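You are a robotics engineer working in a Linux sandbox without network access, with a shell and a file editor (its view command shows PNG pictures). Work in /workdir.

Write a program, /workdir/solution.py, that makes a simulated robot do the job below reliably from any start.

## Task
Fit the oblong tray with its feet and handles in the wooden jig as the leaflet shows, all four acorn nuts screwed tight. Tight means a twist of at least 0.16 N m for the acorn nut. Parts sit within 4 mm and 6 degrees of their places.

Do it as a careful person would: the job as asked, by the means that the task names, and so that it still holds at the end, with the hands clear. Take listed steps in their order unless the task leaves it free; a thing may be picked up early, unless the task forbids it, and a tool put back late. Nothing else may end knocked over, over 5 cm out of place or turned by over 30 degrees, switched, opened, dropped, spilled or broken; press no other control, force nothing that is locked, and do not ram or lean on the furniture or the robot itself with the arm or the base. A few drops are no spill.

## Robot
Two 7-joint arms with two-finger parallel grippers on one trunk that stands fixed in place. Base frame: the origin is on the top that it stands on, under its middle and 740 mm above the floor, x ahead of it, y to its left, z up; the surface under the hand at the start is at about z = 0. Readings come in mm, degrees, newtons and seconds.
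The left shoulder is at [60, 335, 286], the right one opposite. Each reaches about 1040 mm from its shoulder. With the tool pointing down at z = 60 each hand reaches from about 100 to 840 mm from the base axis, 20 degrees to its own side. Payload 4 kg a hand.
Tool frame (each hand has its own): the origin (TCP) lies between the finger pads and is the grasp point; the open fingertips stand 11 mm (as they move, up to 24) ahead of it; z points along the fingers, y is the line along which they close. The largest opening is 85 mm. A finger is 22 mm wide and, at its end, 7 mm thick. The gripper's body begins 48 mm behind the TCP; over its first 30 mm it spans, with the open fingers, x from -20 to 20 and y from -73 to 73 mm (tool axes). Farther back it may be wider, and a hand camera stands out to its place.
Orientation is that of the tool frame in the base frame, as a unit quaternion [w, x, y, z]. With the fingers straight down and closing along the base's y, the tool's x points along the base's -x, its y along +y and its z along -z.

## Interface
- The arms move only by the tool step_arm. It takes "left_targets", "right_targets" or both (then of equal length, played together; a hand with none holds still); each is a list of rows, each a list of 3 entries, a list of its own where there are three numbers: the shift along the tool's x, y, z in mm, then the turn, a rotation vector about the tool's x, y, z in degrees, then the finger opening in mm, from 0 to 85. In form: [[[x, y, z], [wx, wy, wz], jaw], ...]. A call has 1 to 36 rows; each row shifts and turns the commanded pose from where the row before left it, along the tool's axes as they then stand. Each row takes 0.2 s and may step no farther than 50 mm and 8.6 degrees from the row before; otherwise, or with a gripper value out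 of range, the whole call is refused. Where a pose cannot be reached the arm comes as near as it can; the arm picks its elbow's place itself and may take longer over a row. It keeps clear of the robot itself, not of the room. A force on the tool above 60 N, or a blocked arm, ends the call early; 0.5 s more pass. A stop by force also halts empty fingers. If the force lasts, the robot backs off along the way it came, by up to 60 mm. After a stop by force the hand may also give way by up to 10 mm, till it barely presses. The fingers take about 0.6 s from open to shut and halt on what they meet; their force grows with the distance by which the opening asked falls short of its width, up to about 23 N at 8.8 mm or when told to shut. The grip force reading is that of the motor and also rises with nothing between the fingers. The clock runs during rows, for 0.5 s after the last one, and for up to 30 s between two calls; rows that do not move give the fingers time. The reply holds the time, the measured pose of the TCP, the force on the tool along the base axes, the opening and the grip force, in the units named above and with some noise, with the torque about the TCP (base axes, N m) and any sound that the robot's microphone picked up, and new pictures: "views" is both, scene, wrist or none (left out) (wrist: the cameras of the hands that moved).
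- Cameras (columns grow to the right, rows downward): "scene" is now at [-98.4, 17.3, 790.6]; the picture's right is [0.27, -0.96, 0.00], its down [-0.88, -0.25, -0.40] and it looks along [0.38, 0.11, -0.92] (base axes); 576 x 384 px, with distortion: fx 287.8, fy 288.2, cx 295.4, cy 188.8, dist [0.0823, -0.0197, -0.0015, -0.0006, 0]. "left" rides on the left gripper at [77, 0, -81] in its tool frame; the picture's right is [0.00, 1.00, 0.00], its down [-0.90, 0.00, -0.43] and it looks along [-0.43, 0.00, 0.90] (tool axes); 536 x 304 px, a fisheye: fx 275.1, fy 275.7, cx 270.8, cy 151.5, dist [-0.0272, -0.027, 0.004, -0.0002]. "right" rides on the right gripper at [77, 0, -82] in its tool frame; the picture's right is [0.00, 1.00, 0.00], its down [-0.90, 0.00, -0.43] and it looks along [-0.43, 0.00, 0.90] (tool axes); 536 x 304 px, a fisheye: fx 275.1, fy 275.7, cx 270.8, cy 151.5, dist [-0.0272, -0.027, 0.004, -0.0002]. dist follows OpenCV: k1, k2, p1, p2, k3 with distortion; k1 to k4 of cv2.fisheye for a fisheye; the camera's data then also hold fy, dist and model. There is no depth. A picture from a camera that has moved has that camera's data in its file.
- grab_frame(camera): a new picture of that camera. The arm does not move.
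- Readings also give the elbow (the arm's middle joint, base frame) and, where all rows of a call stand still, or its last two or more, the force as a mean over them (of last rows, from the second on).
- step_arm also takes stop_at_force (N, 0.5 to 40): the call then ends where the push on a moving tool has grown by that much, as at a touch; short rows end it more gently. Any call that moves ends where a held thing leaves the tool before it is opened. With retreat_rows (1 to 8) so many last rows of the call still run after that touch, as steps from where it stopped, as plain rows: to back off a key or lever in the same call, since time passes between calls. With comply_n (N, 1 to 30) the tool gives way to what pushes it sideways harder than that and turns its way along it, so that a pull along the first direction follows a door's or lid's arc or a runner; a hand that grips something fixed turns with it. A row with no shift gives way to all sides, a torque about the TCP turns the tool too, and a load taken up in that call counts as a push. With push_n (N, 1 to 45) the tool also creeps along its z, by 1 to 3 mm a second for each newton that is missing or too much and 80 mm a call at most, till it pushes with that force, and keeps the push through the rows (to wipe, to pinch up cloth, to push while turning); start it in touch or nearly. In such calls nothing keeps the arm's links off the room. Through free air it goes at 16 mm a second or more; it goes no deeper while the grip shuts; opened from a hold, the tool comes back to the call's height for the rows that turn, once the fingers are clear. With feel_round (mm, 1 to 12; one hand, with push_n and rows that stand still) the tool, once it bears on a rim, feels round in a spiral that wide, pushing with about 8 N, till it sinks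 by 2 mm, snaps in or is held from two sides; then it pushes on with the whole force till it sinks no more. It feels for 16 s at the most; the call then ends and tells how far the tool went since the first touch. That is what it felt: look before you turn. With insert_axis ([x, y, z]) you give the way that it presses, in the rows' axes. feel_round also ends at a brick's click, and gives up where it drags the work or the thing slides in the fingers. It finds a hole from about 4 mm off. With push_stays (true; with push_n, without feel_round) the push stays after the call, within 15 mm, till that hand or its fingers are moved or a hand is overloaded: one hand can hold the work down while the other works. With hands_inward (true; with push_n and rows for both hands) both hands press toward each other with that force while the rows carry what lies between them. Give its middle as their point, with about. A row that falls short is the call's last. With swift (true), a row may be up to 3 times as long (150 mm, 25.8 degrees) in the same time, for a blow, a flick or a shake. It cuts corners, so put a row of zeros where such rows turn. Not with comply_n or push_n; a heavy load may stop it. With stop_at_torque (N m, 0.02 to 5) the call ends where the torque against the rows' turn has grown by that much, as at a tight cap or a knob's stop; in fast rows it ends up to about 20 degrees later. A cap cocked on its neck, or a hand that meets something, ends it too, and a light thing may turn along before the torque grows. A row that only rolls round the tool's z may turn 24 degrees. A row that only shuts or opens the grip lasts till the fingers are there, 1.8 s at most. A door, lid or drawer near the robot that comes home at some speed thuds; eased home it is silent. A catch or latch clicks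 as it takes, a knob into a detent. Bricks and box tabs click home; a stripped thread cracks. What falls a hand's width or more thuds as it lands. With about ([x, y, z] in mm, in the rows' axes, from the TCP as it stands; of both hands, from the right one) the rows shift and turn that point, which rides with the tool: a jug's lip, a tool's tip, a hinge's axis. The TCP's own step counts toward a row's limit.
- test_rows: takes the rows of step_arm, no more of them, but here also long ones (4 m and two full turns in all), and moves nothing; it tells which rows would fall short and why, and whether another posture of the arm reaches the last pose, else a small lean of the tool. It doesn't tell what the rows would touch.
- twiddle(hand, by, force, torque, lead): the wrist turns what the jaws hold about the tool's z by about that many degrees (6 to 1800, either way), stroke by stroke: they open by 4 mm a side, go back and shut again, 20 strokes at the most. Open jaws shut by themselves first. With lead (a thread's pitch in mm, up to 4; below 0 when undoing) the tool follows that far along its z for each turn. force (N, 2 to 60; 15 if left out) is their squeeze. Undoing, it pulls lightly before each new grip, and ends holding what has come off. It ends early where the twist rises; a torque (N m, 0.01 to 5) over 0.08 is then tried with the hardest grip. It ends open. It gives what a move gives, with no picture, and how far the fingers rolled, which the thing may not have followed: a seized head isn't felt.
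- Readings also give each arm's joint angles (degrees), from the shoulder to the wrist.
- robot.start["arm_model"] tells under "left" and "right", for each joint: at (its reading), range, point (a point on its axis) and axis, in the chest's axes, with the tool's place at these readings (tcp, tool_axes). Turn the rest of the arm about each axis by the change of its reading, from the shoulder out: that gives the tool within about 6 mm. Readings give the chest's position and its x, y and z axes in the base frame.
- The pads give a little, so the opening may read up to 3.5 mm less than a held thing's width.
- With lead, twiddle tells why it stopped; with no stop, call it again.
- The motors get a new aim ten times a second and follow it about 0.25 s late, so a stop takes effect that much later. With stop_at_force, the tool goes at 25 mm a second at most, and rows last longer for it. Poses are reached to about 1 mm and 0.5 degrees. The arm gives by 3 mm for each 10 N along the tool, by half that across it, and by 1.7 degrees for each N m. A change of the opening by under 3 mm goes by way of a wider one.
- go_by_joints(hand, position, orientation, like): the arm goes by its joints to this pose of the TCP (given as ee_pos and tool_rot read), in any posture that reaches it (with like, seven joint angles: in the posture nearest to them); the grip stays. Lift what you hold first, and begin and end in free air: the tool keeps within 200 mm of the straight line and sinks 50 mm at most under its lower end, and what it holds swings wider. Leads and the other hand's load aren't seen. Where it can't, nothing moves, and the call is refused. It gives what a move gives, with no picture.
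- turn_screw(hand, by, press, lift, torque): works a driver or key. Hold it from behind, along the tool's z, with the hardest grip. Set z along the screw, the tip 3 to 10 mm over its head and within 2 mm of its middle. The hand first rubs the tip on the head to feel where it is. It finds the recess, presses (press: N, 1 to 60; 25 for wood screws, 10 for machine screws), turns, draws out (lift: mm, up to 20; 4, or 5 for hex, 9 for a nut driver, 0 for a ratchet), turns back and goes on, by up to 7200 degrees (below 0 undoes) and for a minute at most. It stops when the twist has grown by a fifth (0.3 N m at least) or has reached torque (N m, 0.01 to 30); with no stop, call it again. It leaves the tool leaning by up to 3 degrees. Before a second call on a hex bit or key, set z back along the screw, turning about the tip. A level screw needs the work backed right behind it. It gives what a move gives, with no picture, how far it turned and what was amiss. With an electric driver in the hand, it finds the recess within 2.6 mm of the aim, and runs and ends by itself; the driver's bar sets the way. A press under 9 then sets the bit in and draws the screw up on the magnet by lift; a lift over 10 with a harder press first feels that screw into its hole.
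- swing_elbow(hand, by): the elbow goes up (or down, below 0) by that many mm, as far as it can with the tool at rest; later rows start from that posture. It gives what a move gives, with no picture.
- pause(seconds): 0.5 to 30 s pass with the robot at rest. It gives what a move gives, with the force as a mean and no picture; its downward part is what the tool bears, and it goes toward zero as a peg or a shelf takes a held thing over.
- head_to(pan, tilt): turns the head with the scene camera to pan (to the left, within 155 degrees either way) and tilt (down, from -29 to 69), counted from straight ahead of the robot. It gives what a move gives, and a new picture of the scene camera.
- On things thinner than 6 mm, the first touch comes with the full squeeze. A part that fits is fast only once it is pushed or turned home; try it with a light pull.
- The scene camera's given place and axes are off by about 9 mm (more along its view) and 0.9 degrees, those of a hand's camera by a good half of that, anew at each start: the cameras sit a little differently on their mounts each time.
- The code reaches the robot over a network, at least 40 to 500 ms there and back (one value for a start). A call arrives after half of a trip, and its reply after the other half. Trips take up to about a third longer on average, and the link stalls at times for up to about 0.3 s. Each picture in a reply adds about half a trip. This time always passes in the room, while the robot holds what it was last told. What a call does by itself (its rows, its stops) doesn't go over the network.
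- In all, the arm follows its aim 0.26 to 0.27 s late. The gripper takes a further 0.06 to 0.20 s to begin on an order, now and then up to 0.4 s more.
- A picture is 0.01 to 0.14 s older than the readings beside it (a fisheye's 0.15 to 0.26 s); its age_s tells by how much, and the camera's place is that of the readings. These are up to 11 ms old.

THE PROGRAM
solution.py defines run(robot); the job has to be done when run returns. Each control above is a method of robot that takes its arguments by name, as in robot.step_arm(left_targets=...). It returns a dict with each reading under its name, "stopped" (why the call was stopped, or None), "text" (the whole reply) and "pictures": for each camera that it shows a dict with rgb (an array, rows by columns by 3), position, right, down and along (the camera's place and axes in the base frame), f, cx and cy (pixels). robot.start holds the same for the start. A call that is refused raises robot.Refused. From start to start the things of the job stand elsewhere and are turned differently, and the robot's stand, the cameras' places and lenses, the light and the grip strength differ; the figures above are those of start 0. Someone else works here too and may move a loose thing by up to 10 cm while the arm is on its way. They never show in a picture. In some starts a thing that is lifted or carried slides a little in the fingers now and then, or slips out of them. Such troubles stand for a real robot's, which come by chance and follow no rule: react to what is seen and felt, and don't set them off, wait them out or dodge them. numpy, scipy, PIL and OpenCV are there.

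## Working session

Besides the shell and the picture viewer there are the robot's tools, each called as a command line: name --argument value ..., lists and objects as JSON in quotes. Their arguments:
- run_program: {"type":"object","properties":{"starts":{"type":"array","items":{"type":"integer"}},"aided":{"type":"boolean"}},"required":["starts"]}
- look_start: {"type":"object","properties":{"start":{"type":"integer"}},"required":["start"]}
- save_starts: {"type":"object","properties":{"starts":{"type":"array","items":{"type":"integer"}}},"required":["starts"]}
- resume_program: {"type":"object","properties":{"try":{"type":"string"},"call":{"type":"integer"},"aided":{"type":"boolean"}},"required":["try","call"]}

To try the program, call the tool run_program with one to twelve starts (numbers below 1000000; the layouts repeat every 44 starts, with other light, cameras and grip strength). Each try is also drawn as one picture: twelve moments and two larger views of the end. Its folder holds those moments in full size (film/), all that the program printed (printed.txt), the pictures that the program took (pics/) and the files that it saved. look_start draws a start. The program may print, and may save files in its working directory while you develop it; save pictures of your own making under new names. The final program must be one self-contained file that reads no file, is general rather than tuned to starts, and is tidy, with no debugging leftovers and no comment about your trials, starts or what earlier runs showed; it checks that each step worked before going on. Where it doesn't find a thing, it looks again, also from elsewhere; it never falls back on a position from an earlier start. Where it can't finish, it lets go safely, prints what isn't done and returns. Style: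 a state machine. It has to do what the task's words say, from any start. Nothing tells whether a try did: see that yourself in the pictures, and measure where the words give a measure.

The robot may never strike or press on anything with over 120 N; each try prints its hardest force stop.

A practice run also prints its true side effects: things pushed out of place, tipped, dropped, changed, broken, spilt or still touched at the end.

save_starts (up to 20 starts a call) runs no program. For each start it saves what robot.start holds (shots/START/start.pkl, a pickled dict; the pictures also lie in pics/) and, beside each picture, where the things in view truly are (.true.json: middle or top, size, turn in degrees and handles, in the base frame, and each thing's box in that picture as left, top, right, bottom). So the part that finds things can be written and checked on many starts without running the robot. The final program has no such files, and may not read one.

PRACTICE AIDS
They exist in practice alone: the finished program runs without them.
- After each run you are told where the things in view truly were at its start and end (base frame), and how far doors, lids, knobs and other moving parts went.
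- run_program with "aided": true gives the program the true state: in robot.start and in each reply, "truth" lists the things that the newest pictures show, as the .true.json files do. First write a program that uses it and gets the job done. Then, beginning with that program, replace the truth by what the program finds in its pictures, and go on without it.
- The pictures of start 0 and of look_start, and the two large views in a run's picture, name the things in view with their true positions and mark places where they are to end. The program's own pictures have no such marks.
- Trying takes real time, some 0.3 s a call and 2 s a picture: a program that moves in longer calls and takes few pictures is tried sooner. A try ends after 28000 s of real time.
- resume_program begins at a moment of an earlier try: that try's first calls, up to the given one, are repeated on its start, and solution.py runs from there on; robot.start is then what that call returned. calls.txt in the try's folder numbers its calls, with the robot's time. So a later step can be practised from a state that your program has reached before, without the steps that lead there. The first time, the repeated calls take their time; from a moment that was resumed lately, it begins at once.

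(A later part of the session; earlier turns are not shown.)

```bash
cd /workdir; wc -l src/*.py dev/wrap.py; grep -v "allow a turn" runs/025_start0/printed.txt | cut -c1-420 | head -48; echo; grep -v "allow a turn" runs/025_start1/printed.txt | cut -c1-420 | head -48; cat runs/025_start0/calls.txt | head -30 | tr '\n' ';'
```

```text
    88 src/a_head.py
    67 src/b_shapes.py
    90 src/c_body.py
   158 src/d_view.py
   166 src/e_fit.py
    93 src/f_find.py
    99 src/g_bench.py
   136 src/h_plan.py
   166 src/i_arm.py
   120 src/j_grasp.py
   152 src/k_spot.py
   108 src/l_motion.py
   496 src/m_job.py
   109 dev/wrap.py
  2048 total
[0s #0 cpu1] survey
      fit search L0 jig (384.1 56.2 0.0 y90.1 t0.0) m0.98 s1.00 d[0.1 0.2 0.  0.  0.  0.1]
      fit search L0 leaflet (727.7 141.4 0.0 y-87.2 t0.0) m0.55 s0.94 d[-0.3 -2.6  0.   0.   0.  -2.2]
[22s #7 cpu1] measure_jig
      swing {'hand': 'left', 'by': 8.88931190776509} now off 34.0
      swing {'hand': 'left', 'by': 13.553079714095361} now off 66.0
      swing {'hand': 'left', 'by': 17.58955089261258} now off 57.0
      swing {'hand': 'right', 'by': 16.146605646747275} now off 47.0
      swing {'hand': 'right', 'by': 8.434209342848135} now off 53.0
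      swing {'hand': 'right', 'by': 11.709870373881927} now off 45.0
      swing {'hand': 'right', 'by': 17.181039275298417} now off 43.0
      fit search L1 jig (387.8 55.6 0.0 y89.3 t0.0) m0.47 s0.74 d[ 3.8 -0.4  0.   0.   0.  -5.7]
      calibrate (387.8 55.6 0.0 y89.3 t0.0) -> (379.2 50.1 0.0 y90.0 t0.0) [ 98  98  93  94  90  96  96  92  98 100  99  98  97  97  97  99  99] {'scene': [0.62, -0.51, 8.19, -0.3, 0.28, 0.08], 'right': [-0.87, -0.66, 0.16, -0.26, 0.04, -0.31], 'left': [3.44, -11.16, -9.88, -0.3, -0.47, -0.05]}
      fit search L0 leaflet (723.1 136.4 0.0 y-86.5 t0.0) m0.70 s0.92 d[3.1 0.4 0.  0.  0.  3.5] err[6.1 0.5 -0.5 y1.5 T0 z0]
      fit measure_jig L1 leaflet (718.9 136.2 0.0 y-87.4 t0.0) m0.86 s0.18 d[-4.3 -0.3  0.   0.   0.  -0.9] err[1.9 0.2 -0.5 y0.6 T0 z0]
      fit search L0 tray (323.3 376.7 0.0 y24.6 t0.0) m0.96 s0.83 d[ 3.3  0.7  0.   0.   0.  -0.4] err[-2.7 -0.3 -0.3 y-0.4 T0 z0]
      spot L0 handle q0.23 (206 -333 0) err[-1.8 0.2 -0.7 y-0.2 T0 z0] | handle q0.28 (104 -207 0) err[-1.0 -1.8 -0.7 y0.5 T0 z0] | foot q0.19 (523 -305 0) err[-2.5 0.4 -0.5 y1.2 T0 z0] | foot q0.28 (346 -112 0) err[-1.7 0.9 -0.5 y-2.8 T0 z0] | foot q0.28 (241 105 0) err[-1.1 0.6 -0.5 y1.5 T0 z0] | foot q0.26 (260 16 0) err[-0.6 -0.7 -0.5 y-4.7 T0 z0] | nut q0.25 (519 -188 0) err[-0.6 0.3 -0.5 y0.0 T0 z0] | nut q0.22
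      loose tray (323.3 376.7 0.0 y24.6 t0.0) q0.00
      loose handle (101.0 -205.4 0.0 y66.3 t0.0) q0.50
      loose foot (528.0 -325.1 11.4 y94.7 t90.0) q0.52
      loose nut (352.3 -125.0 0.0 y-0.3 t0.0) q0.36
      loose handle (207.7 -332.7 0.0 y88.5 t0.0) q0.51
      loose foot (347.6 -112.4 0.0 y37.6 t0.0) q1.02
      loose nut (531.4 -20.5 0.0 y0.6 t0.0) q0.88
      loose nut (515.3 -109.3 0.0 y-1.3 t0.0) q1.01
      loose nut (256.0 -146.2 0.0 y3.6 t0.0) q0.98
      loose nut (519.2 -187.5 0.0 y0.0 t0.0) q0.72
      loose foot (241.6 104.4 0.0 y-4.0 t0.0) q0.89
      loose foot (260.0 16.9 0.0 y5.4 t0.0) q0.88
      leaflet (718.9 136.2 0.0 y-87.4 t0.0) wall (814.9 136.1 0.0 y-90.0 t0.0)
[111s #80 cpu11] choose
      plan foot (241.6 104.4 0.0 y-4.0 t0.0) q0.89 -> foot 1: right cost 0.1 skew 0.0 goal (327.2 152.2 11.0 y-0.0 t0.0)
[111s #81 cpu11] approach
      spot L17 foot q1.33 (241 104 0) err[-0.5 0.3 -0.5 y0.6 T0 z0] | foot q0.87 (260 17 0) err[-1.1 -0.5 -0.5 y-0.7 T0 z0]
[124s #85 cpu12] grasp
      fit grasp L18 foot (240.3 104.0 0.0 y-1.9 t0.0) m0.92 s0.54 d[-1.2 -0.3  0.   0.   0.  -0.4] err[-0.7 -0.0 -0.5 y0.1 T0 z0]
[134s #92 cpu12] carry
      fit has_slid L19 foot (324.4 152.3 35.1 y0.7 t2.1) m0.88 s0.56 d[-0.8  0.3  0.5  1.2  1.4  0.9] err[-0.9 -0.2 0.6 y0.7 T0 z35]
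[138s #96 cpu12] seat
      lowered: off goal [ 0.9 -0.8  6.8 -0.2 -0.1  0. ] F[-0.3, 0.6, -0.6] w22.7 touch
      lowered: off goal [-0.3 -0.   0.1 -0.   0.2  0. ] F[0.5, -0.2, -0.1] w22.7 touch
[151s #102 cpu12] release
      fit shows L20 foot (326.8 152.7 11.0 y89.9 t0.0) m0.77 s1.00 d[-0.4  0.6  0.   0.   0.  -0. ] err[-1.2 0.7 -0.5 y-0.1 T0 z11]
[156s #106 cpu12] choose
      plan foot (259.9 16.5 0.0 y4.3 t0.0) q0.87 -> foot 2: right cost 0.2 skew 0.2 goal (431.2 152.1 11.0 y-0.0 t0.0)
[156s #107 cpu12] approach
      spot L21 foot q1.34 (260 17 0) err[-1.1 -0.2 -0.5 y1.6 T0 z0]
[160s #111 cpu13] grasp

[0s #0 cpu0] survey
      fit search L0 jig (587.3 39.1 0.0 y1.3 t0.0) m0.91 s1.00 d[ 3.3  7.1  0.   0.   0.  -3.7]
      fit search L0 leaflet (618.1 -288.6 0.0 y178.0 t0.0) m0.81 s0.86 d[-5.9 -0.6  0.   0.   0.  -2. ]
[24s #7 cpu1] measure_jig
      swing {'hand': 'left', 'by': 14.451848287376379} now off 37.0
      swing {'hand': 'left', 'by': 15.983677603926822} now off 57.0
      swing {'hand': 'left', 'by': 21.187808112130824} now off 48.0
      swing {'hand': 'right', 'by': 22.87750267303545} now off 32.0
      swing {'hand': 'right', 'by': 18.271755856440905} now off 59.0
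      swing {'hand': 'right', 'by': 21.84445062434952} now off 46.0
      fit search L1 jig (597.8 18.3 0.0 y-0.1 t0.0) m0.60 s0.55 d[ 5.8  2.3  0.   0.   0.  -5.1]
      calibrate (597.8 18.3 0.0 y-0.1 t0.0) -> (600.6 19.4 0.0 y-0.0 t0.0) [ 99  97  99  98  99  99 100  97 100  98 100 100  96  99  97  93  92] {'scene': [3.7, -2.33, -0.32, 0.47, 0.78, 0.53], 'right': [-2.68, 1.19, 2.41, -0.35, -0.01, 0.64], 'left': [-1.23, 0.03, -11.81, -0.02, -0.08, -0.1]}
      fit search L0 leaflet (629.1 -310.2 0.0 y177.9 t0.0) m0.87 s0.87 d[-10.9   1.8   0.    0.    0.   -2.1] err[1.1 -2.2 -0.5 y-0.1 T0 z0]
      fit measure_jig L1 leaflet (629.3 -313.0 0.0 y177.4 t0.0) m0.86 s0.17 d[ 0.2 -2.7  0.   0.   0.  -0.5] err[1.3 -5.0 -0.5 y-0.6 T0 z0]
      fit search L0 tray (895.2 152.0 0.0 y19.7 t0.0) m0.86 s1.00 d[ 7.2 -0.   0.   0.   0.   4.7] err[-0.8 3.0 -0.3 y0.7 T0 z0]
      spot L0 handle q0.24 (324 -83 0) err[2.1 -2.7 -0.7 y1.3 T0 z0] | handle q0.19 (679 -125 0) err[-0.1 2.5 -0.7 y3.4 T0 z0] | nut-lying q0.11 (517 -78 12) err[78.1 -67.4 -3.1 y0.0 T0 z0] | foot q0.14 (332 -13 0) err[-0.2 -3.7 -0.5 y-15.7 T0 z0] | nut q0.18 (426 70 0) err[1.8 81.5 -0.5 y0.0 T0 z0] | foot q0.24 (122 36 0) err[0.1 -5.1 -0.5 y2.7 T0 z0] | nut q0.20 (333 -226 0) err[-0.6 -5.2 -0.5 y-0.0 T0 z0] | nut q0
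      loose tray (895.2 152.0 0.0 y19.7 t0.0) q0.00
      loose foot (122.1 35.9 0.0 y26.7 t0.0) q0.24
      loose nut (496.3 -90.3 0.0 y-0.5 t0.0) q0.48
      loose handle (679.5 -127.8 0.0 y79.7 t0.0) q0.74
      loose nut (668.3 217.6 0.0 y2.5 t0.0) q0.80
      loose foot (502.7 -76.3 0.0 y-16.0 t0.0) q0.79
      loose nut (335.4 -220.9 0.0 y1.4 t0.0) q0.56
      loose nut (548.5 118.1 0.0 y1.0 t0.0) q0.96
      loose handle (321.5 -80.3 0.0 y88.9 t0.0) q0.74
      loose foot (332.7 -9.5 0.0 y79.0 t0.0) q0.93
      loose nut (424.2 -11.0 0.0 y3.7 t0.0) q1.02
      loose foot (420.1 68.7 0.0 y19.5 t0.0) q0.72
      leaflet (629.3 -313.0 0.0 y177.4 t0.0) wall (629.3 -429.0 0.0 y180.0 t0.0)
[121s #79 cpu16] choose
      plan foot (502.7 -76.3 0.0 y-16.0 t0.0) q0.79 -> foot 1: right cost 2.8 skew 0.2 goal (702.6 71.4 11.0 y90.0 t0.0)
[121s #80 cpu16] approach
      spot L17 foot q0.88 (502 -76 0) err[0.1 -0.4 -0.5 y5.8 T0 z0] | nut q0.46 (424 -11 0) err[-0.0 -0.3 -0.5 y0.0 T0 z0]
[140s #84 cpu17] grasp
      fit grasp L18 foot (502.6 -76.4 0.0 y-19.1 t0.0) m0.90 s0.50 d[ 0.5 -0.   0.   0.   0.  -5.9] err[-0.4 -0.4 -0.5 y-1.1 T2 z0]
[151s #91 cpu17] carry
      swing {'hand': 'right', 'by': 9.448230816496334} now off 35.0
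      fit has_slid L19 foot (703.0 69.7 35.1 y90.3 t1.3) m0.87 s0.51 d[ 0.9 -1.   0.8 -1.4  0.2  0.5] err[1.0 -0.8 0.6 y-0.7 T2 z34]
[159s #96 cpu17] seat
      lowered: off goal [-0.3 -0.4  6.4  0.1  0.5  0.2] F[0.9, 0.2, 1.5] w22.6 touch
      lowered: off goal [-0.5  0.6  0.   0.  -0.2 -0.3] F[0.8, -0.2, 0.1] w22.6 touch
[173s #102 cpu17] release
      fit shows L20 foot (702.7 71.0 11.0 y0.3 t0.0) m0.74 s1.00 d[ 0.1 -0.3  0.   0.   0.   0.3] err[0.7 -1.0 -0.5 y0.3 T0 z11]
[178s #106 cpu17] choose
      plan foot (420.1 68.7 0.0 y19.5 t0.0) q0.72 -> foot 2: right cost 0.3 skew 0.2 goal (702.6 -32.6 11.0 y-0.0 t0.0)
[178s #107 cpu17] approach
      spot L21 foot q1.27 (420 69 0) err[0.7 -1.1 -0.5 y-0.9 T0 z0] | nut q1.27 (424 -12 0) err[0.3 -0.7 -0.5 y0.0 T0 z0] | nut-lying q0.31 (337 -16 12) err[-85.8 9.3 -3.1 y-0.0 T0 z0]
[183s #111 cpu17] grasp
1 1.1 s step_arm;2 9.7 s go_by_joints;3 11.0 s step_arm;4 19.5 s go_by_joints;5 20.9 s head_to;6 22.4 s pause;7 22.5 s grab_frame;8 23.0 s test_rows;9 27.5 s step_arm;10 28.9 s pause;11 29.0 s grab_frame;12 29.3 s test_rows;13 31.0 s step_arm;14 32.4 s pause;15 32.6 s grab_frame;16 34.0 s swing_elbow;17 34.2 s test_rows;18 37.3 s step_arm;19 38.6 s pause;20 38.8 s grab_frame;21 39.1 s test_rows;22 41.2 s step_arm;23 42.5 s pause;24 42.7 s grab_frame;25 43.0 s test_rows;26 46.1 s step_arm;27 47.5 s pause;28 47.6 s grab_frame;29 49.2 s swing_elbow;30 49.4 s test_rows;
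```

```bash
cd /workdir; ls; ls src dev runs tmp | head -120; wc -l src/*.py; cat build.py; cat dev/wrap.py
```

```text
bak
build.py
dev
pics
runs
shots
solution.py
src
start0
tmp
dev:
cam0.py
e1.py
e10.py
e11.py
e12.py
e13.py
e14.py
e15.py
e16.py
e17.py
e18.py
e19.py
e2.py
e20.py
e21.py
e3.py
e4.py
e5.py
e6.py
e7.py
e8.py
e9.py
layouts.pkl
lib0.py
lib1.py
load.py
wrap.py

runs:
003_start0
004_start0
005_start0
006_start0
007_start0
008_start0
009_start0
010_start0
011_start0
012_start0
013_start0
014_start0
015_start0
016_start0
017_start0
018_start0
019_start0
020_start0
021_start0
022_start0
023_start0
024_start0
024_start2
024_start3
025_start0
025_start1

src:
a_head.py
b_shapes.py
c_body.py
d_view.py
e_fit.py
f_find.py
g_bench.py
h_plan.py
i_arm.py
j_grasp.py
k_spot.py
l_motion.py
m_job.py

tmp:
ba.py
ba2.py
ba3.py
f1.py
f2.py
hand.py
lay.py
lay2.py
leaf.py
looks.py
m.png
m2.png
m3.png
mont.py
r1.py
r2.py
r3.py
r4.py
s1.py
shape.py
show.py
t1.py
t10.py
t11.py
t12.py
t13.py
t14.py
t15.py
t16.py
t2.py
t3.py
t4.py
t5.py
t6.py
t7.py
t8.py
t9.py
tr1.py
wall.py
   88 src/a_head.py
   67 src/b_shapes.py
   90 src/c_body.py
  158 src/d_view.py
  166 src/e_fit.py
   93 src/f_find.py
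   99 src/g_bench.py
  136 src/h_plan.py
  166 src/i_arm.py
  120 src/j_grasp.py
  152 src/k_spot.py
  108 src/l_motion.py
  496 src/m_job.py
 1939 total
"""build.py final | dev [extra python] | resume RUNDIR CALL [extra python]"""
import glob, sys, base64, shutil, time, os
src = ''.join(open(f).read() for f in sorted(glob.glob('/workdir/src/[a-z]_*.py')))
mode = sys.argv[1]
if mode != 'final':
    src += open('/workdir/dev/wrap.py').read()
    extra = sys.argv[2:]
    if mode == 'resume':
        f = sorted(glob.glob(f'/workdir/runs/{extra[0]}/state_{int(extra[1]):04d}_*'), key=os.path.getmtime)[0]; print(f)
        src += f"\n_RESUME = {base64.b64encode(open(f,'rb').read())!r}\n_RESUME_CALL = {int(extra[1])}\n"; extra = extra[2:]
    for e in extra: src += '\n' + (open(e).read() if e.endswith('.py') else e) + '\n'
compile(src, 'solution.py', 'exec'); open('/workdir/solution.py', 'w').write(src)
shutil.copytree('/workdir/src', f'/workdir/bak/src_{time.strftime("%d_%H%M%S")}')
print(len(src.splitlines()), 'lines')


# ================================================================ development wrapper
import pickle as _pk, time as _tm, traceback as _tb, base64 as _b64, zlib as _zl, builtins as _bi
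np.set_printoptions(precision=1, suppress=True, linewidth=200)
_S = dict(calls=0, looks=0, state='', truth=None, job=None)
_KIND = {'tray foot': 'foot', 'oblong tray': 'tray', 'tray handle': 'handle', 'acorn nut': 'nut', 'leaflet': 'leaflet'}
def _ps(P): return f"({P[0,3]:.1f} {P[1,3]:.1f} {P[2,3]:.1f} y{yaw_of(P):.1f} t{tilt_of(P):.1f})"
def _true(kind, pose):
    c = carry(pose, middle(kind)); T = [t for t in (_S['truth'] or []) if _KIND.get(t['name']) == kind]
    if not T: return ''
    t = min(T, key=lambda t: np.linalg.norm(vec(*t['centre']) - c)); e = c - t['centre']
    return f" err[{e[0]:.1f} {e[1]:.1f} {e[2]:.1f} y{wrapped(yaw_of(pose) - t['yaw'], dict(SYMMETRY, leaflet=360)[kind]) * (kind != 'nut'):.1f} T{t['tilt']} z{t['foot_top_z'][0]:.0f}]"
_call0 = Rig.call
def _call(self, control, **a):
    _S['calls'] += 1
    r = _call0(self, control, **a)
    if r.get('truth') and control == 'grab_frame': _S['truth'] = r['truth']
    odd = {k: v for k, v in r.items() if not k.startswith(('left_', 'right_', 'chest', 'stopped')) and k not in ('taken', 'text', 'time', 'truth', 'pictures', 'head pan, tilt', 'arm_model')}
    if control == 'test_rows': odd = {k: v for k, v in odd.items() if 'fall short' in k}
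    if r.get('stopped') and not ('stop_at_force' in a and 'changed by as much' in r['stopped']): odd['STOP'] = r['stopped']
    if odd: print(f"      #{_S['calls']} {control}", str(odd)[:330])
    if control == 'swing_elbow': print('      swing', a, 'now off', np.linalg.norm(posture(a['hand'], self.arms[SIDES.index(a['hand'])].tool)[1] - r[a['hand'] + '_elbow']).round())
    return r
Rig.call = _call
_look0 = Rig.look
def _look(self, name):
    v = _look0(self, name); j = _S['job']
    pic = dict(v.picture); pic['rgb'] = cv2.imencode('.png', pic['rgb'])[1]
    b = j.bench
    d = dict(pic=pic, name=name, last={k: x for k, x in self.reading.items() if k not in ('pictures', 'arm_model', 'text', 'truth')}, truth=_S['truth'], state=_S['state'],
             wood=v.camera.wood, mount=v.camera.mount, call=_S['calls'], load={a.side: (a.load.kind, a.load.pose) for a in self.arms if a.load},
             bench=b and dict(top=b.top.astype(np.float16), jig=b.jig, leaflet=b.leaflet, wall=b.wall, loose=[(p.kind, p.pose, p.quality) for p in b.loose], filled=[s.filled for s in b.slots]))
    open(f"look_{_S['looks']:03d}.pkl", 'wb').write(_zl.compress(_pk.dumps(d), 1)); v.number = _S['looks']; _S['looks'] += 1
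    return v
Rig.look = _look
_fit0 = fit
def fit(kind, pose, views, *a, **k):
    f = _fit0(kind, pose, views, *a, **k)
    import sys; who = sys._getframe(1).f_code.co_name
    if who != 'identify':
        print(f"      fit {who} L{getattr(views[0], 'number', '')} {kind} {_ps(f.pose)} m{f.match:.2f} s{f.seen:.2f} d{twist_between(pose, f.pose)}" + (_true('tray' if kind == 'holes' else kind, f.pose) if kind != 'jig' else ''))
    return f
_cal0 = calibrate
def calibrate(jig, views):
    p, m = _cal0(jig, views); print('      calibrate', _ps(jig), '->', _ps(p), np.round(np.array(m) * 100).astype(int), {k: c.mount.round(2).tolist() for k, c in _S['job'].rig.cameras.items()}); return p, m
_spot0 = spot
def spot(view, *a):
    S = _spot0(view, *a)
    if _S['state'] != 'measure_jig' or not view.lens.fisheye:
        print(f"      spot L{getattr(view, 'number', '')}", ' | '.join(f"{s.kind}{'-lying' if is_lying(s) else ''} q{s.quality:.2f} ({s.pose[0,3]:.0f} {s.pose[1,3]:.0f} {s.pose[2,3]:.0f})" + _true(s.kind, s.pose) for s in S))
    return S
_glide0 = Arm.glide
def _glide(self, end, step=20.0, **o):
    r = _glide0(self, end, step, **o); j = _S['job']
    if 'stop_at_force' in o and self.load and j.task.transfer:
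        print(f"      lowered: off goal {twist_between(j.task.transfer.goal, self.tool @ self.load.pose)} F{self.read('force')} w{self.width} {'touch' if r else 'free'}")
    return r
Arm.glide = _glide
_play0 = Arm.play
def _play(self, poses, jaws=None, **o):
    r = _play0(self, poses, jaws, **o)
    if _S['state'] == 'screw' and self.jaw == 0: print(f"      stroke T{self.read('wrist_torque')} F{self.read('force')} w{self.width} g{self.read('gripper_force')}")
    return r
Arm.play = _play
_take0 = Job.take_on
def _take(self, part, slot):
    r = _take0(self, part, slot); t = self.task and self.task.transfer
    print(f"      plan {part.kind} {_ps(part.pose)} q{part.quality:.2f} -> {slot and slot.name}: " + (f"{t.side} cost {t.cost:.1f} skew {t.skew:.1f} goal {_ps(t.goal)}" if r else 'NONE'))
    return r
Job.take_on = _take
def _state(name):
    f = getattr(Job, name)
    def g(self):
        _S['state'] = name
        print(f"[{self.rig.reading['time']:.0f}s #{_S['calls']} cpu{_tm.process_time():.0f}] {name}", flush=True)
        if self.bench and self.bench.slots:
            keep = dict(bench=self.bench, cameras=self.rig.cameras, stage=self.stage, state=name, looks=self.motion.looks, task=self.task and {**vars(self.task), 'arm': self.task.arm and self.task.arm.side},
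                        arms=[{k: v for k, v in vars(a).items() if k != 'rig'} for a in self.rig.arms], reading={k: x for k, x in self.rig.reading.items() if k not in ('pictures', 'arm_model', 'text', 'truth')})
            open(f"state_{_S['calls']:04d}_{name}.pkl", 'wb').write(_zl.compress(_dumps(keep), 1))
        if _STOP(self, name): return None
        r = f(self)
        if name == 'measure_jig':
            for p in self.bench.loose: print(f"      loose {p.kind} {_ps(p.pose)} q{p.quality:.2f}")
            print('      leaflet', _ps(self.bench.leaflet), 'wall', _ps(self.bench.wall))
        return r
    setattr(Job, name, g)
class _P(_pk.Pickler):
    def persistent_id(self, o): return o.__name__ if isinstance(o, type) and o.__name__ in ('Bench', 'Thing', 'Slot', 'Load', 'Transfer', 'Camera') else None
class _U(_pk.Unpickler):
    def persistent_load(self, n): return globals()[n]
def _dumps(o):
    import io; f = io.BytesIO(); _P(f).dump(o); return f.getvalue()
for _n in 'survey measure_jig find choose approach grasp carry line_up_tray seat release set_down inspect screw recover'.split(): _state(_n)
def _STOP(job, name): return False
_RESUME = None
def run(robot):
    if _RESUME:
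        import io; k = _U(io.BytesIO(_zl.decompress(_b64.b64decode(_RESUME)))).load(); _S['calls'] = _RESUME_CALL
        robot.start = {**k['reading'], **robot.start, 'pictures': {}}
    job = _S['job'] = Job(robot)
    if _RESUME:
        job.bench, job.rig.cameras, job.stage = k['bench'], k['cameras'], k['stage']; job.motion = Motion(job.rig, job.bench); job.motion.looks = k['looks']
        for a, v in zip(job.rig.arms, k['arms']): vars(a).update(v)
        if k['task']: job.task = Task(**{**k['task'], 'arm': k['task']['arm'] and job.rig.arms[SIDES.index(k['task']['arm'])]})
        job.survey = getattr(job, k['state'])
    try: job.run()
    except Exception: print('CRASH', _tb.format_exc())
    print(f"END {job.rig.reading['time']:.0f}s calls {_S['calls']} looks {_S['looks']} cpu {_tm.process_time():.0f} mishaps {job.mishaps}")
```

```bash
cd /workdir; cat src/a_head.py src/b_shapes.py src/c_body.py
```

```text
"""Fits the footed tray together in its jig: four feet, the tray, two handles, four acorn nuts.

Lengths are in mm and angles in degrees.  A pose is a 4 x 4 matrix in the base frame.
"""
import itertools
from contextlib import suppress
from dataclasses import dataclass, field
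from functools import cached_property, lru_cache

import cv2
import numpy as np
from scipy.spatial.distance import cdist
from scipy.spatial.transform import Rotation


# ---------------------------------------------------------------- poses

def vec(*values):
    return np.array(values, float)


def shift(x=0.0, y=0.0, z=0.0):
    pose = np.eye(4)
    pose[:3, 3] = x, y, z
    return pose


def turn(x=0.0, y=0.0, z=0.0):
    """A turn about the origin, given as a rotation vector."""
    pose = np.eye(4)
    pose[:3, :3] = cv2.Rodrigues(np.radians(vec(x, y, z)))[0]
    return pose


def upright(x, y, z=0.0, yaw=0.0):
    return shift(x, y, z) @ turn(z=yaw)


def inverse(pose):
    result = np.eye(4)
    result[:3, :3] = pose[:3, :3].T
    result[:3, 3] = -pose[:3, :3].T @ pose[:3, 3]
    return result


def carry(pose, points):
    """The points of a pose's own frame, in the frame that the pose is given in."""
    return np.asarray(points, float) @ pose[:3, :3].T + pose[:3, 3]


def nudged(pose, twist):
    """The pose, shifted by twist[:3] and turned about its own origin by twist[3:], on the outer axes."""
    result = turn(*twist[3:]) @ pose
    result[:3, 3] = pose[:3, 3] + twist[:3]
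    return result


def twist_between(start, end):
    """The twist that nudges one pose into the other."""
    rotation = Rotation.from_matrix(end[:3, :3] @ start[:3, :3].T)
    return np.r_[end[:3, 3] - start[:3, 3], rotation.as_rotvec(degrees=True)]


def gap(one, other):
    """How far apart two poses are: distance and angle."""
    twist = twist_between(one, other)
    return np.linalg.norm(twist[:3]), np.linalg.norm(twist[3:])


def place(pose):
    return pose[:3, 3].copy()


def yaw_of(pose):
    return np.degrees(np.arctan2(pose[1, 0], pose[0, 0]))


def tilt_of(pose):
    return np.degrees(np.arccos(np.clip(pose[2, 2], -1, 1)))


def apart(one, other):
    """The level distance between two poses."""
    return np.linalg.norm(one[:2, 3] - other[:2, 3])


def unit(vectors):
    return vectors / (np.linalg.norm(vectors, axis=-1, keepdims=True) + 1e-12)


# ---------------------------------------------------------------- the things of the job

def lathe(profile, count=24):
    """Points on a solid of revolution about z, from its (radius, height) profile."""
    angles = np.linspace(0, 2 * np.pi, count, endpoint=False)
    return np.array([(r * np.cos(a), r * np.sin(a), z) for r, z in profile for a in angles])


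def box(xs, ys, zs):
    return np.array(list(itertools.product(xs, ys, zs)), float)


def oval(half_length, half_width, z, count=96):
    """The tray's outline, a superellipse."""
    angles = np.linspace(0, 2 * np.pi, count, endpoint=False)
    cos, sin = np.cos(angles), np.sin(angles)
    radius = (cos ** 4 + sin ** 4) ** -0.25
    return np.c_[half_length * radius * cos, half_width * radius * sin, np.full(count, float(z))]


def rod(start, end, radius):
    ball = lathe([(radius * np.cos(a), radius * np.sin(a)) for a in np.radians([-70, -35, 0, 35, 70])], 10)
    return np.vstack([ball + start, ball + end])


SHEET = shift(0, -27, 132.5) @ turn(x=-27.5)    # the middle of the leaflet's printed side, which leans back
SHEET_HALF = vec(210, 149.4)


def sheet_points(xs, heights):
    return carry(SHEET, box(xs, (0,), (vec(*heights) / SHEET[2, 3] - 1) * SHEET_HALF[1]))


JIG_HALF = (135.0, 80.0)
JIG_TOP = 18.0
JIG_EDGE = 16.4     # where the bevelled edges show
POCKET_HALF = 12.0
POCKET_FLOOR = 11.0
STUD_X, STUD_Y = 102.0, 52.0
STUDS = [(i * STUD_X, j * STUD_Y) for i in (1, -1) for j in (1, -1)]

# Each shape is a list of convex pieces, with the origin in the middle of its underside.
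SHAPES = {
    'foot': [box((-10.9, 10.9), (-10.9, 10.9), (0, 7.3)),
             lathe([(8, 7), (11.2, 10.5), (11.4, 19), (9.6, 22.5), (6.5, 24.5)]),
             lathe([(6.5, 25), (11.1, 29), (11.1, 31)]),
             lathe([(2.55, 31), (2.55, 46), (1.7, 47)], 12)],
    'nut': [lathe([(10.2, 0), (11.6, 4), (11.9, 14), (10.35, 19), (7.2, 24), (0.8, 29)])],
    'handle': [np.vstack([lathe([(10, 0), (10, 3)]) + (0, side * STUD_Y, 0) for side in (1, -1)]),
               lathe([(5.8, -10), (5.8, 10)])[:, [0, 2, 1]] + (0, 0, 44.5)]
              + [rod((0, side * y0, z0), (0, side * y1, z1), radius)
                 for side in (1, -1)
                 for y0, z0, y1, z1, radius in ((17, 3, 17, 5, 5), (17, 5, 21, 32, 3), (21, 32, 17, 42, 3.5),
                                                (17, 42, 10, 44.5, 4))],
    'tray': [np.vstack([oval(150, 100, 23.3), oval(136, 87, 0)])],
    'holes': [box((-STUD_X, STUD_X), (-STUD_Y, STUD_Y), (1.5,))],
    'leaflet': [np.vstack([sheet_points((-210, 210), (0, 265)), box((-210, 210), (96,), (0,))])],
    'jig': [box((-JIG_HALF[0], JIG_HALF[0]), (-JIG_HALF[1], JIG_HALF[1]), (0, JIG_TOP))],
}


@lru_cache(maxsize=None)
def middle(kind):
    points = np.vstack(SHAPES[kind])
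    return (points.min(0) + points.max(0)) / 2


# ---------------------------------------------------------------- the robot's body

SIDES = ('left', 'right')
OUTWARD = {'left': 1, 'right': -1}
SHOULDER = {side: vec(60, 330 * OUTWARD[side], 286) for side in SIDES}
UPPER_ARM, FOREARM, HAND = 420.8, 314.3, 309.6
SPAN = (256.0, 725.0)                       # from the shoulder to the wrist
JOINT_LOW = vec(-170, -120, -1, 2, -165, 14, -168)
JOINT_HIGH = vec(170, 120, 1, 144, 165, 115, 168)
DOWN = np.diag([-1.0, 1.0, -1.0, 1.0])      # the tool, pointing down and closing along y
OPEN = 85.0


def wrapped(angle, period=360.0):
    return (angle + period / 2) % period - period / 2


def wrist_of(tools):
    return tools[..., :3, 3] - HAND * tools[..., :3, 2]


def posture(side, tools):
    """Joint angles and elbow's place for tool poses, with the elbow at its highest."""
    reach = wrist_of(tools) - SHOULDER[side]
    bearing = np.arctan2(reach[..., 1], reach[..., 0])
    bend = np.arccos(np.clip((np.sum(reach ** 2, -1) - UPPER_ARM ** 2 - FOREARM ** 2) / (2 * UPPER_ARM * FOREARM), -1, 1))
    lean = (np.arctan2(np.hypot(reach[..., 0], reach[..., 1]), reach[..., 2])
            - np.arctan2(FOREARM * np.sin(bend), UPPER_ARM + FOREARM * np.cos(bend)))

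    def heading(slope):
        return np.stack([np.sin(slope) * np.cos(bearing), np.sin(slope) * np.sin(bearing), np.cos(slope)], -1)

    forearm, under = heading(lean + bend), heading(lean + bend + np.pi / 2)
    wrist = np.stack([under, np.cross(forearm, under), forearm], -2) @ tools[..., :3, :3]
    sign = OUTWARD[side]
    joints = np.stack([-sign * bearing, lean, 0 * lean, bend,
                       sign * np.arctan2(wrist[..., 1, 2], wrist[..., 0, 2]),
                       np.arccos(np.clip(wrist[..., 2, 2], -1, 1)),
                       np.pi + sign * np.arctan2(wrist[..., 2, 1], -wrist[..., 2, 0])], -1)
    return wrapped(np.degrees(joints)), SHOULDER[side] + UPPER_ARM * heading(lean)


def finger_blocks(jaw):
    """Both fingers as blocks in the tool frame; the tips move forward as they close."""
    half = jaw / 2
    joint = np.sqrt(57.5 ** 2 - (half - 5.7) ** 2) - 77.5
    finger = [((-11, 11), (half, half + 7), (joint + 25, joint + 44.5)),
              ((-11, 11), (half, half + 12), (joint + 5, joint + 25)),
              ((-14, 14), (half, half + 31), (joint - 17, joint + 5)),
              ((-18, 18), (half + 8, max(half + 31, 60)), (-80, joint - 15))]
    return [box(xs, sign * vec(*ys), zs) for xs, ys, zs in finger for sign in (1, -1)]


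def balls_in(points):
    """Balls (x, y, z, radius) that fill the bounding box of the points."""
    low, high = points.min(0), points.max(0)
    radius = max(np.min(high - low) / 2, 3.0)
    rows = [np.linspace(a + radius, b - radius, int(np.ceil((b - a) / (2 * radius) - 0.1))) if b - a > 2.2 * radius
            else [(a + b) / 2] for a, b in zip(low, high)]
    return np.array([(*centre, 1.12 * radius) for centre in itertools.product(*rows)])


def balls_along(start, end, radius, count):
    steps = np.linspace(0, 1, count)[:, None]
    centres = np.asarray(start)[..., None, :] * (1 - steps) + np.asarray(end)[..., None, :] * steps
    return np.concatenate([centres, np.full(centres.shape[:-1] + (1,), float(radius))], -1)


def carry_balls(poses, balls):
    centres = balls[:, :3] @ np.swapaxes(poses[..., :3, :3], -1, -2) + poses[..., None, :3, 3]
    return np.concatenate([centres, np.broadcast_to(balls[:, 3:], centres.shape[:-1] + (1,))], -1)


@lru_cache(maxsize=None)
def hand_balls(jaw):
    blocks = finger_blocks(jaw) + [box((-20, 20), (-42, 42), (-105, -48)), box((-54, -20), (-18, 18), (-120, -84)),
                                   box((64, 99), (-18, 18), (-116, -82)), box((30, 83), (-45, 45), (-175, -135))]
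    return np.vstack([balls_in(block) for block in blocks] + [balls_along((0, 0, -125), (0, 0, -HAND), 46, 6)])


def link_balls(side, elbow, wrist):
    return np.concatenate([balls_along(SHOULDER[side], elbow, 64, 9), balls_along(elbow, wrist, 48, 8)], -2)


TRUNK = np.vstack([balls_along((-30, 0, 115), (-95, 0, 600), 28, 14), balls_along((-55, 0, 100), (48, 0, 100), 34, 4),
                   balls_along((0, 0, 20), (0, 0, 50), 56, 2)]
                  + [balls_along(SHOULDER[side] * (1, 1, 0), SHOULDER[side], 54, 8) for side in SIDES]
                  + [np.r_[SHOULDER[side], 82] for side in SIDES])
```

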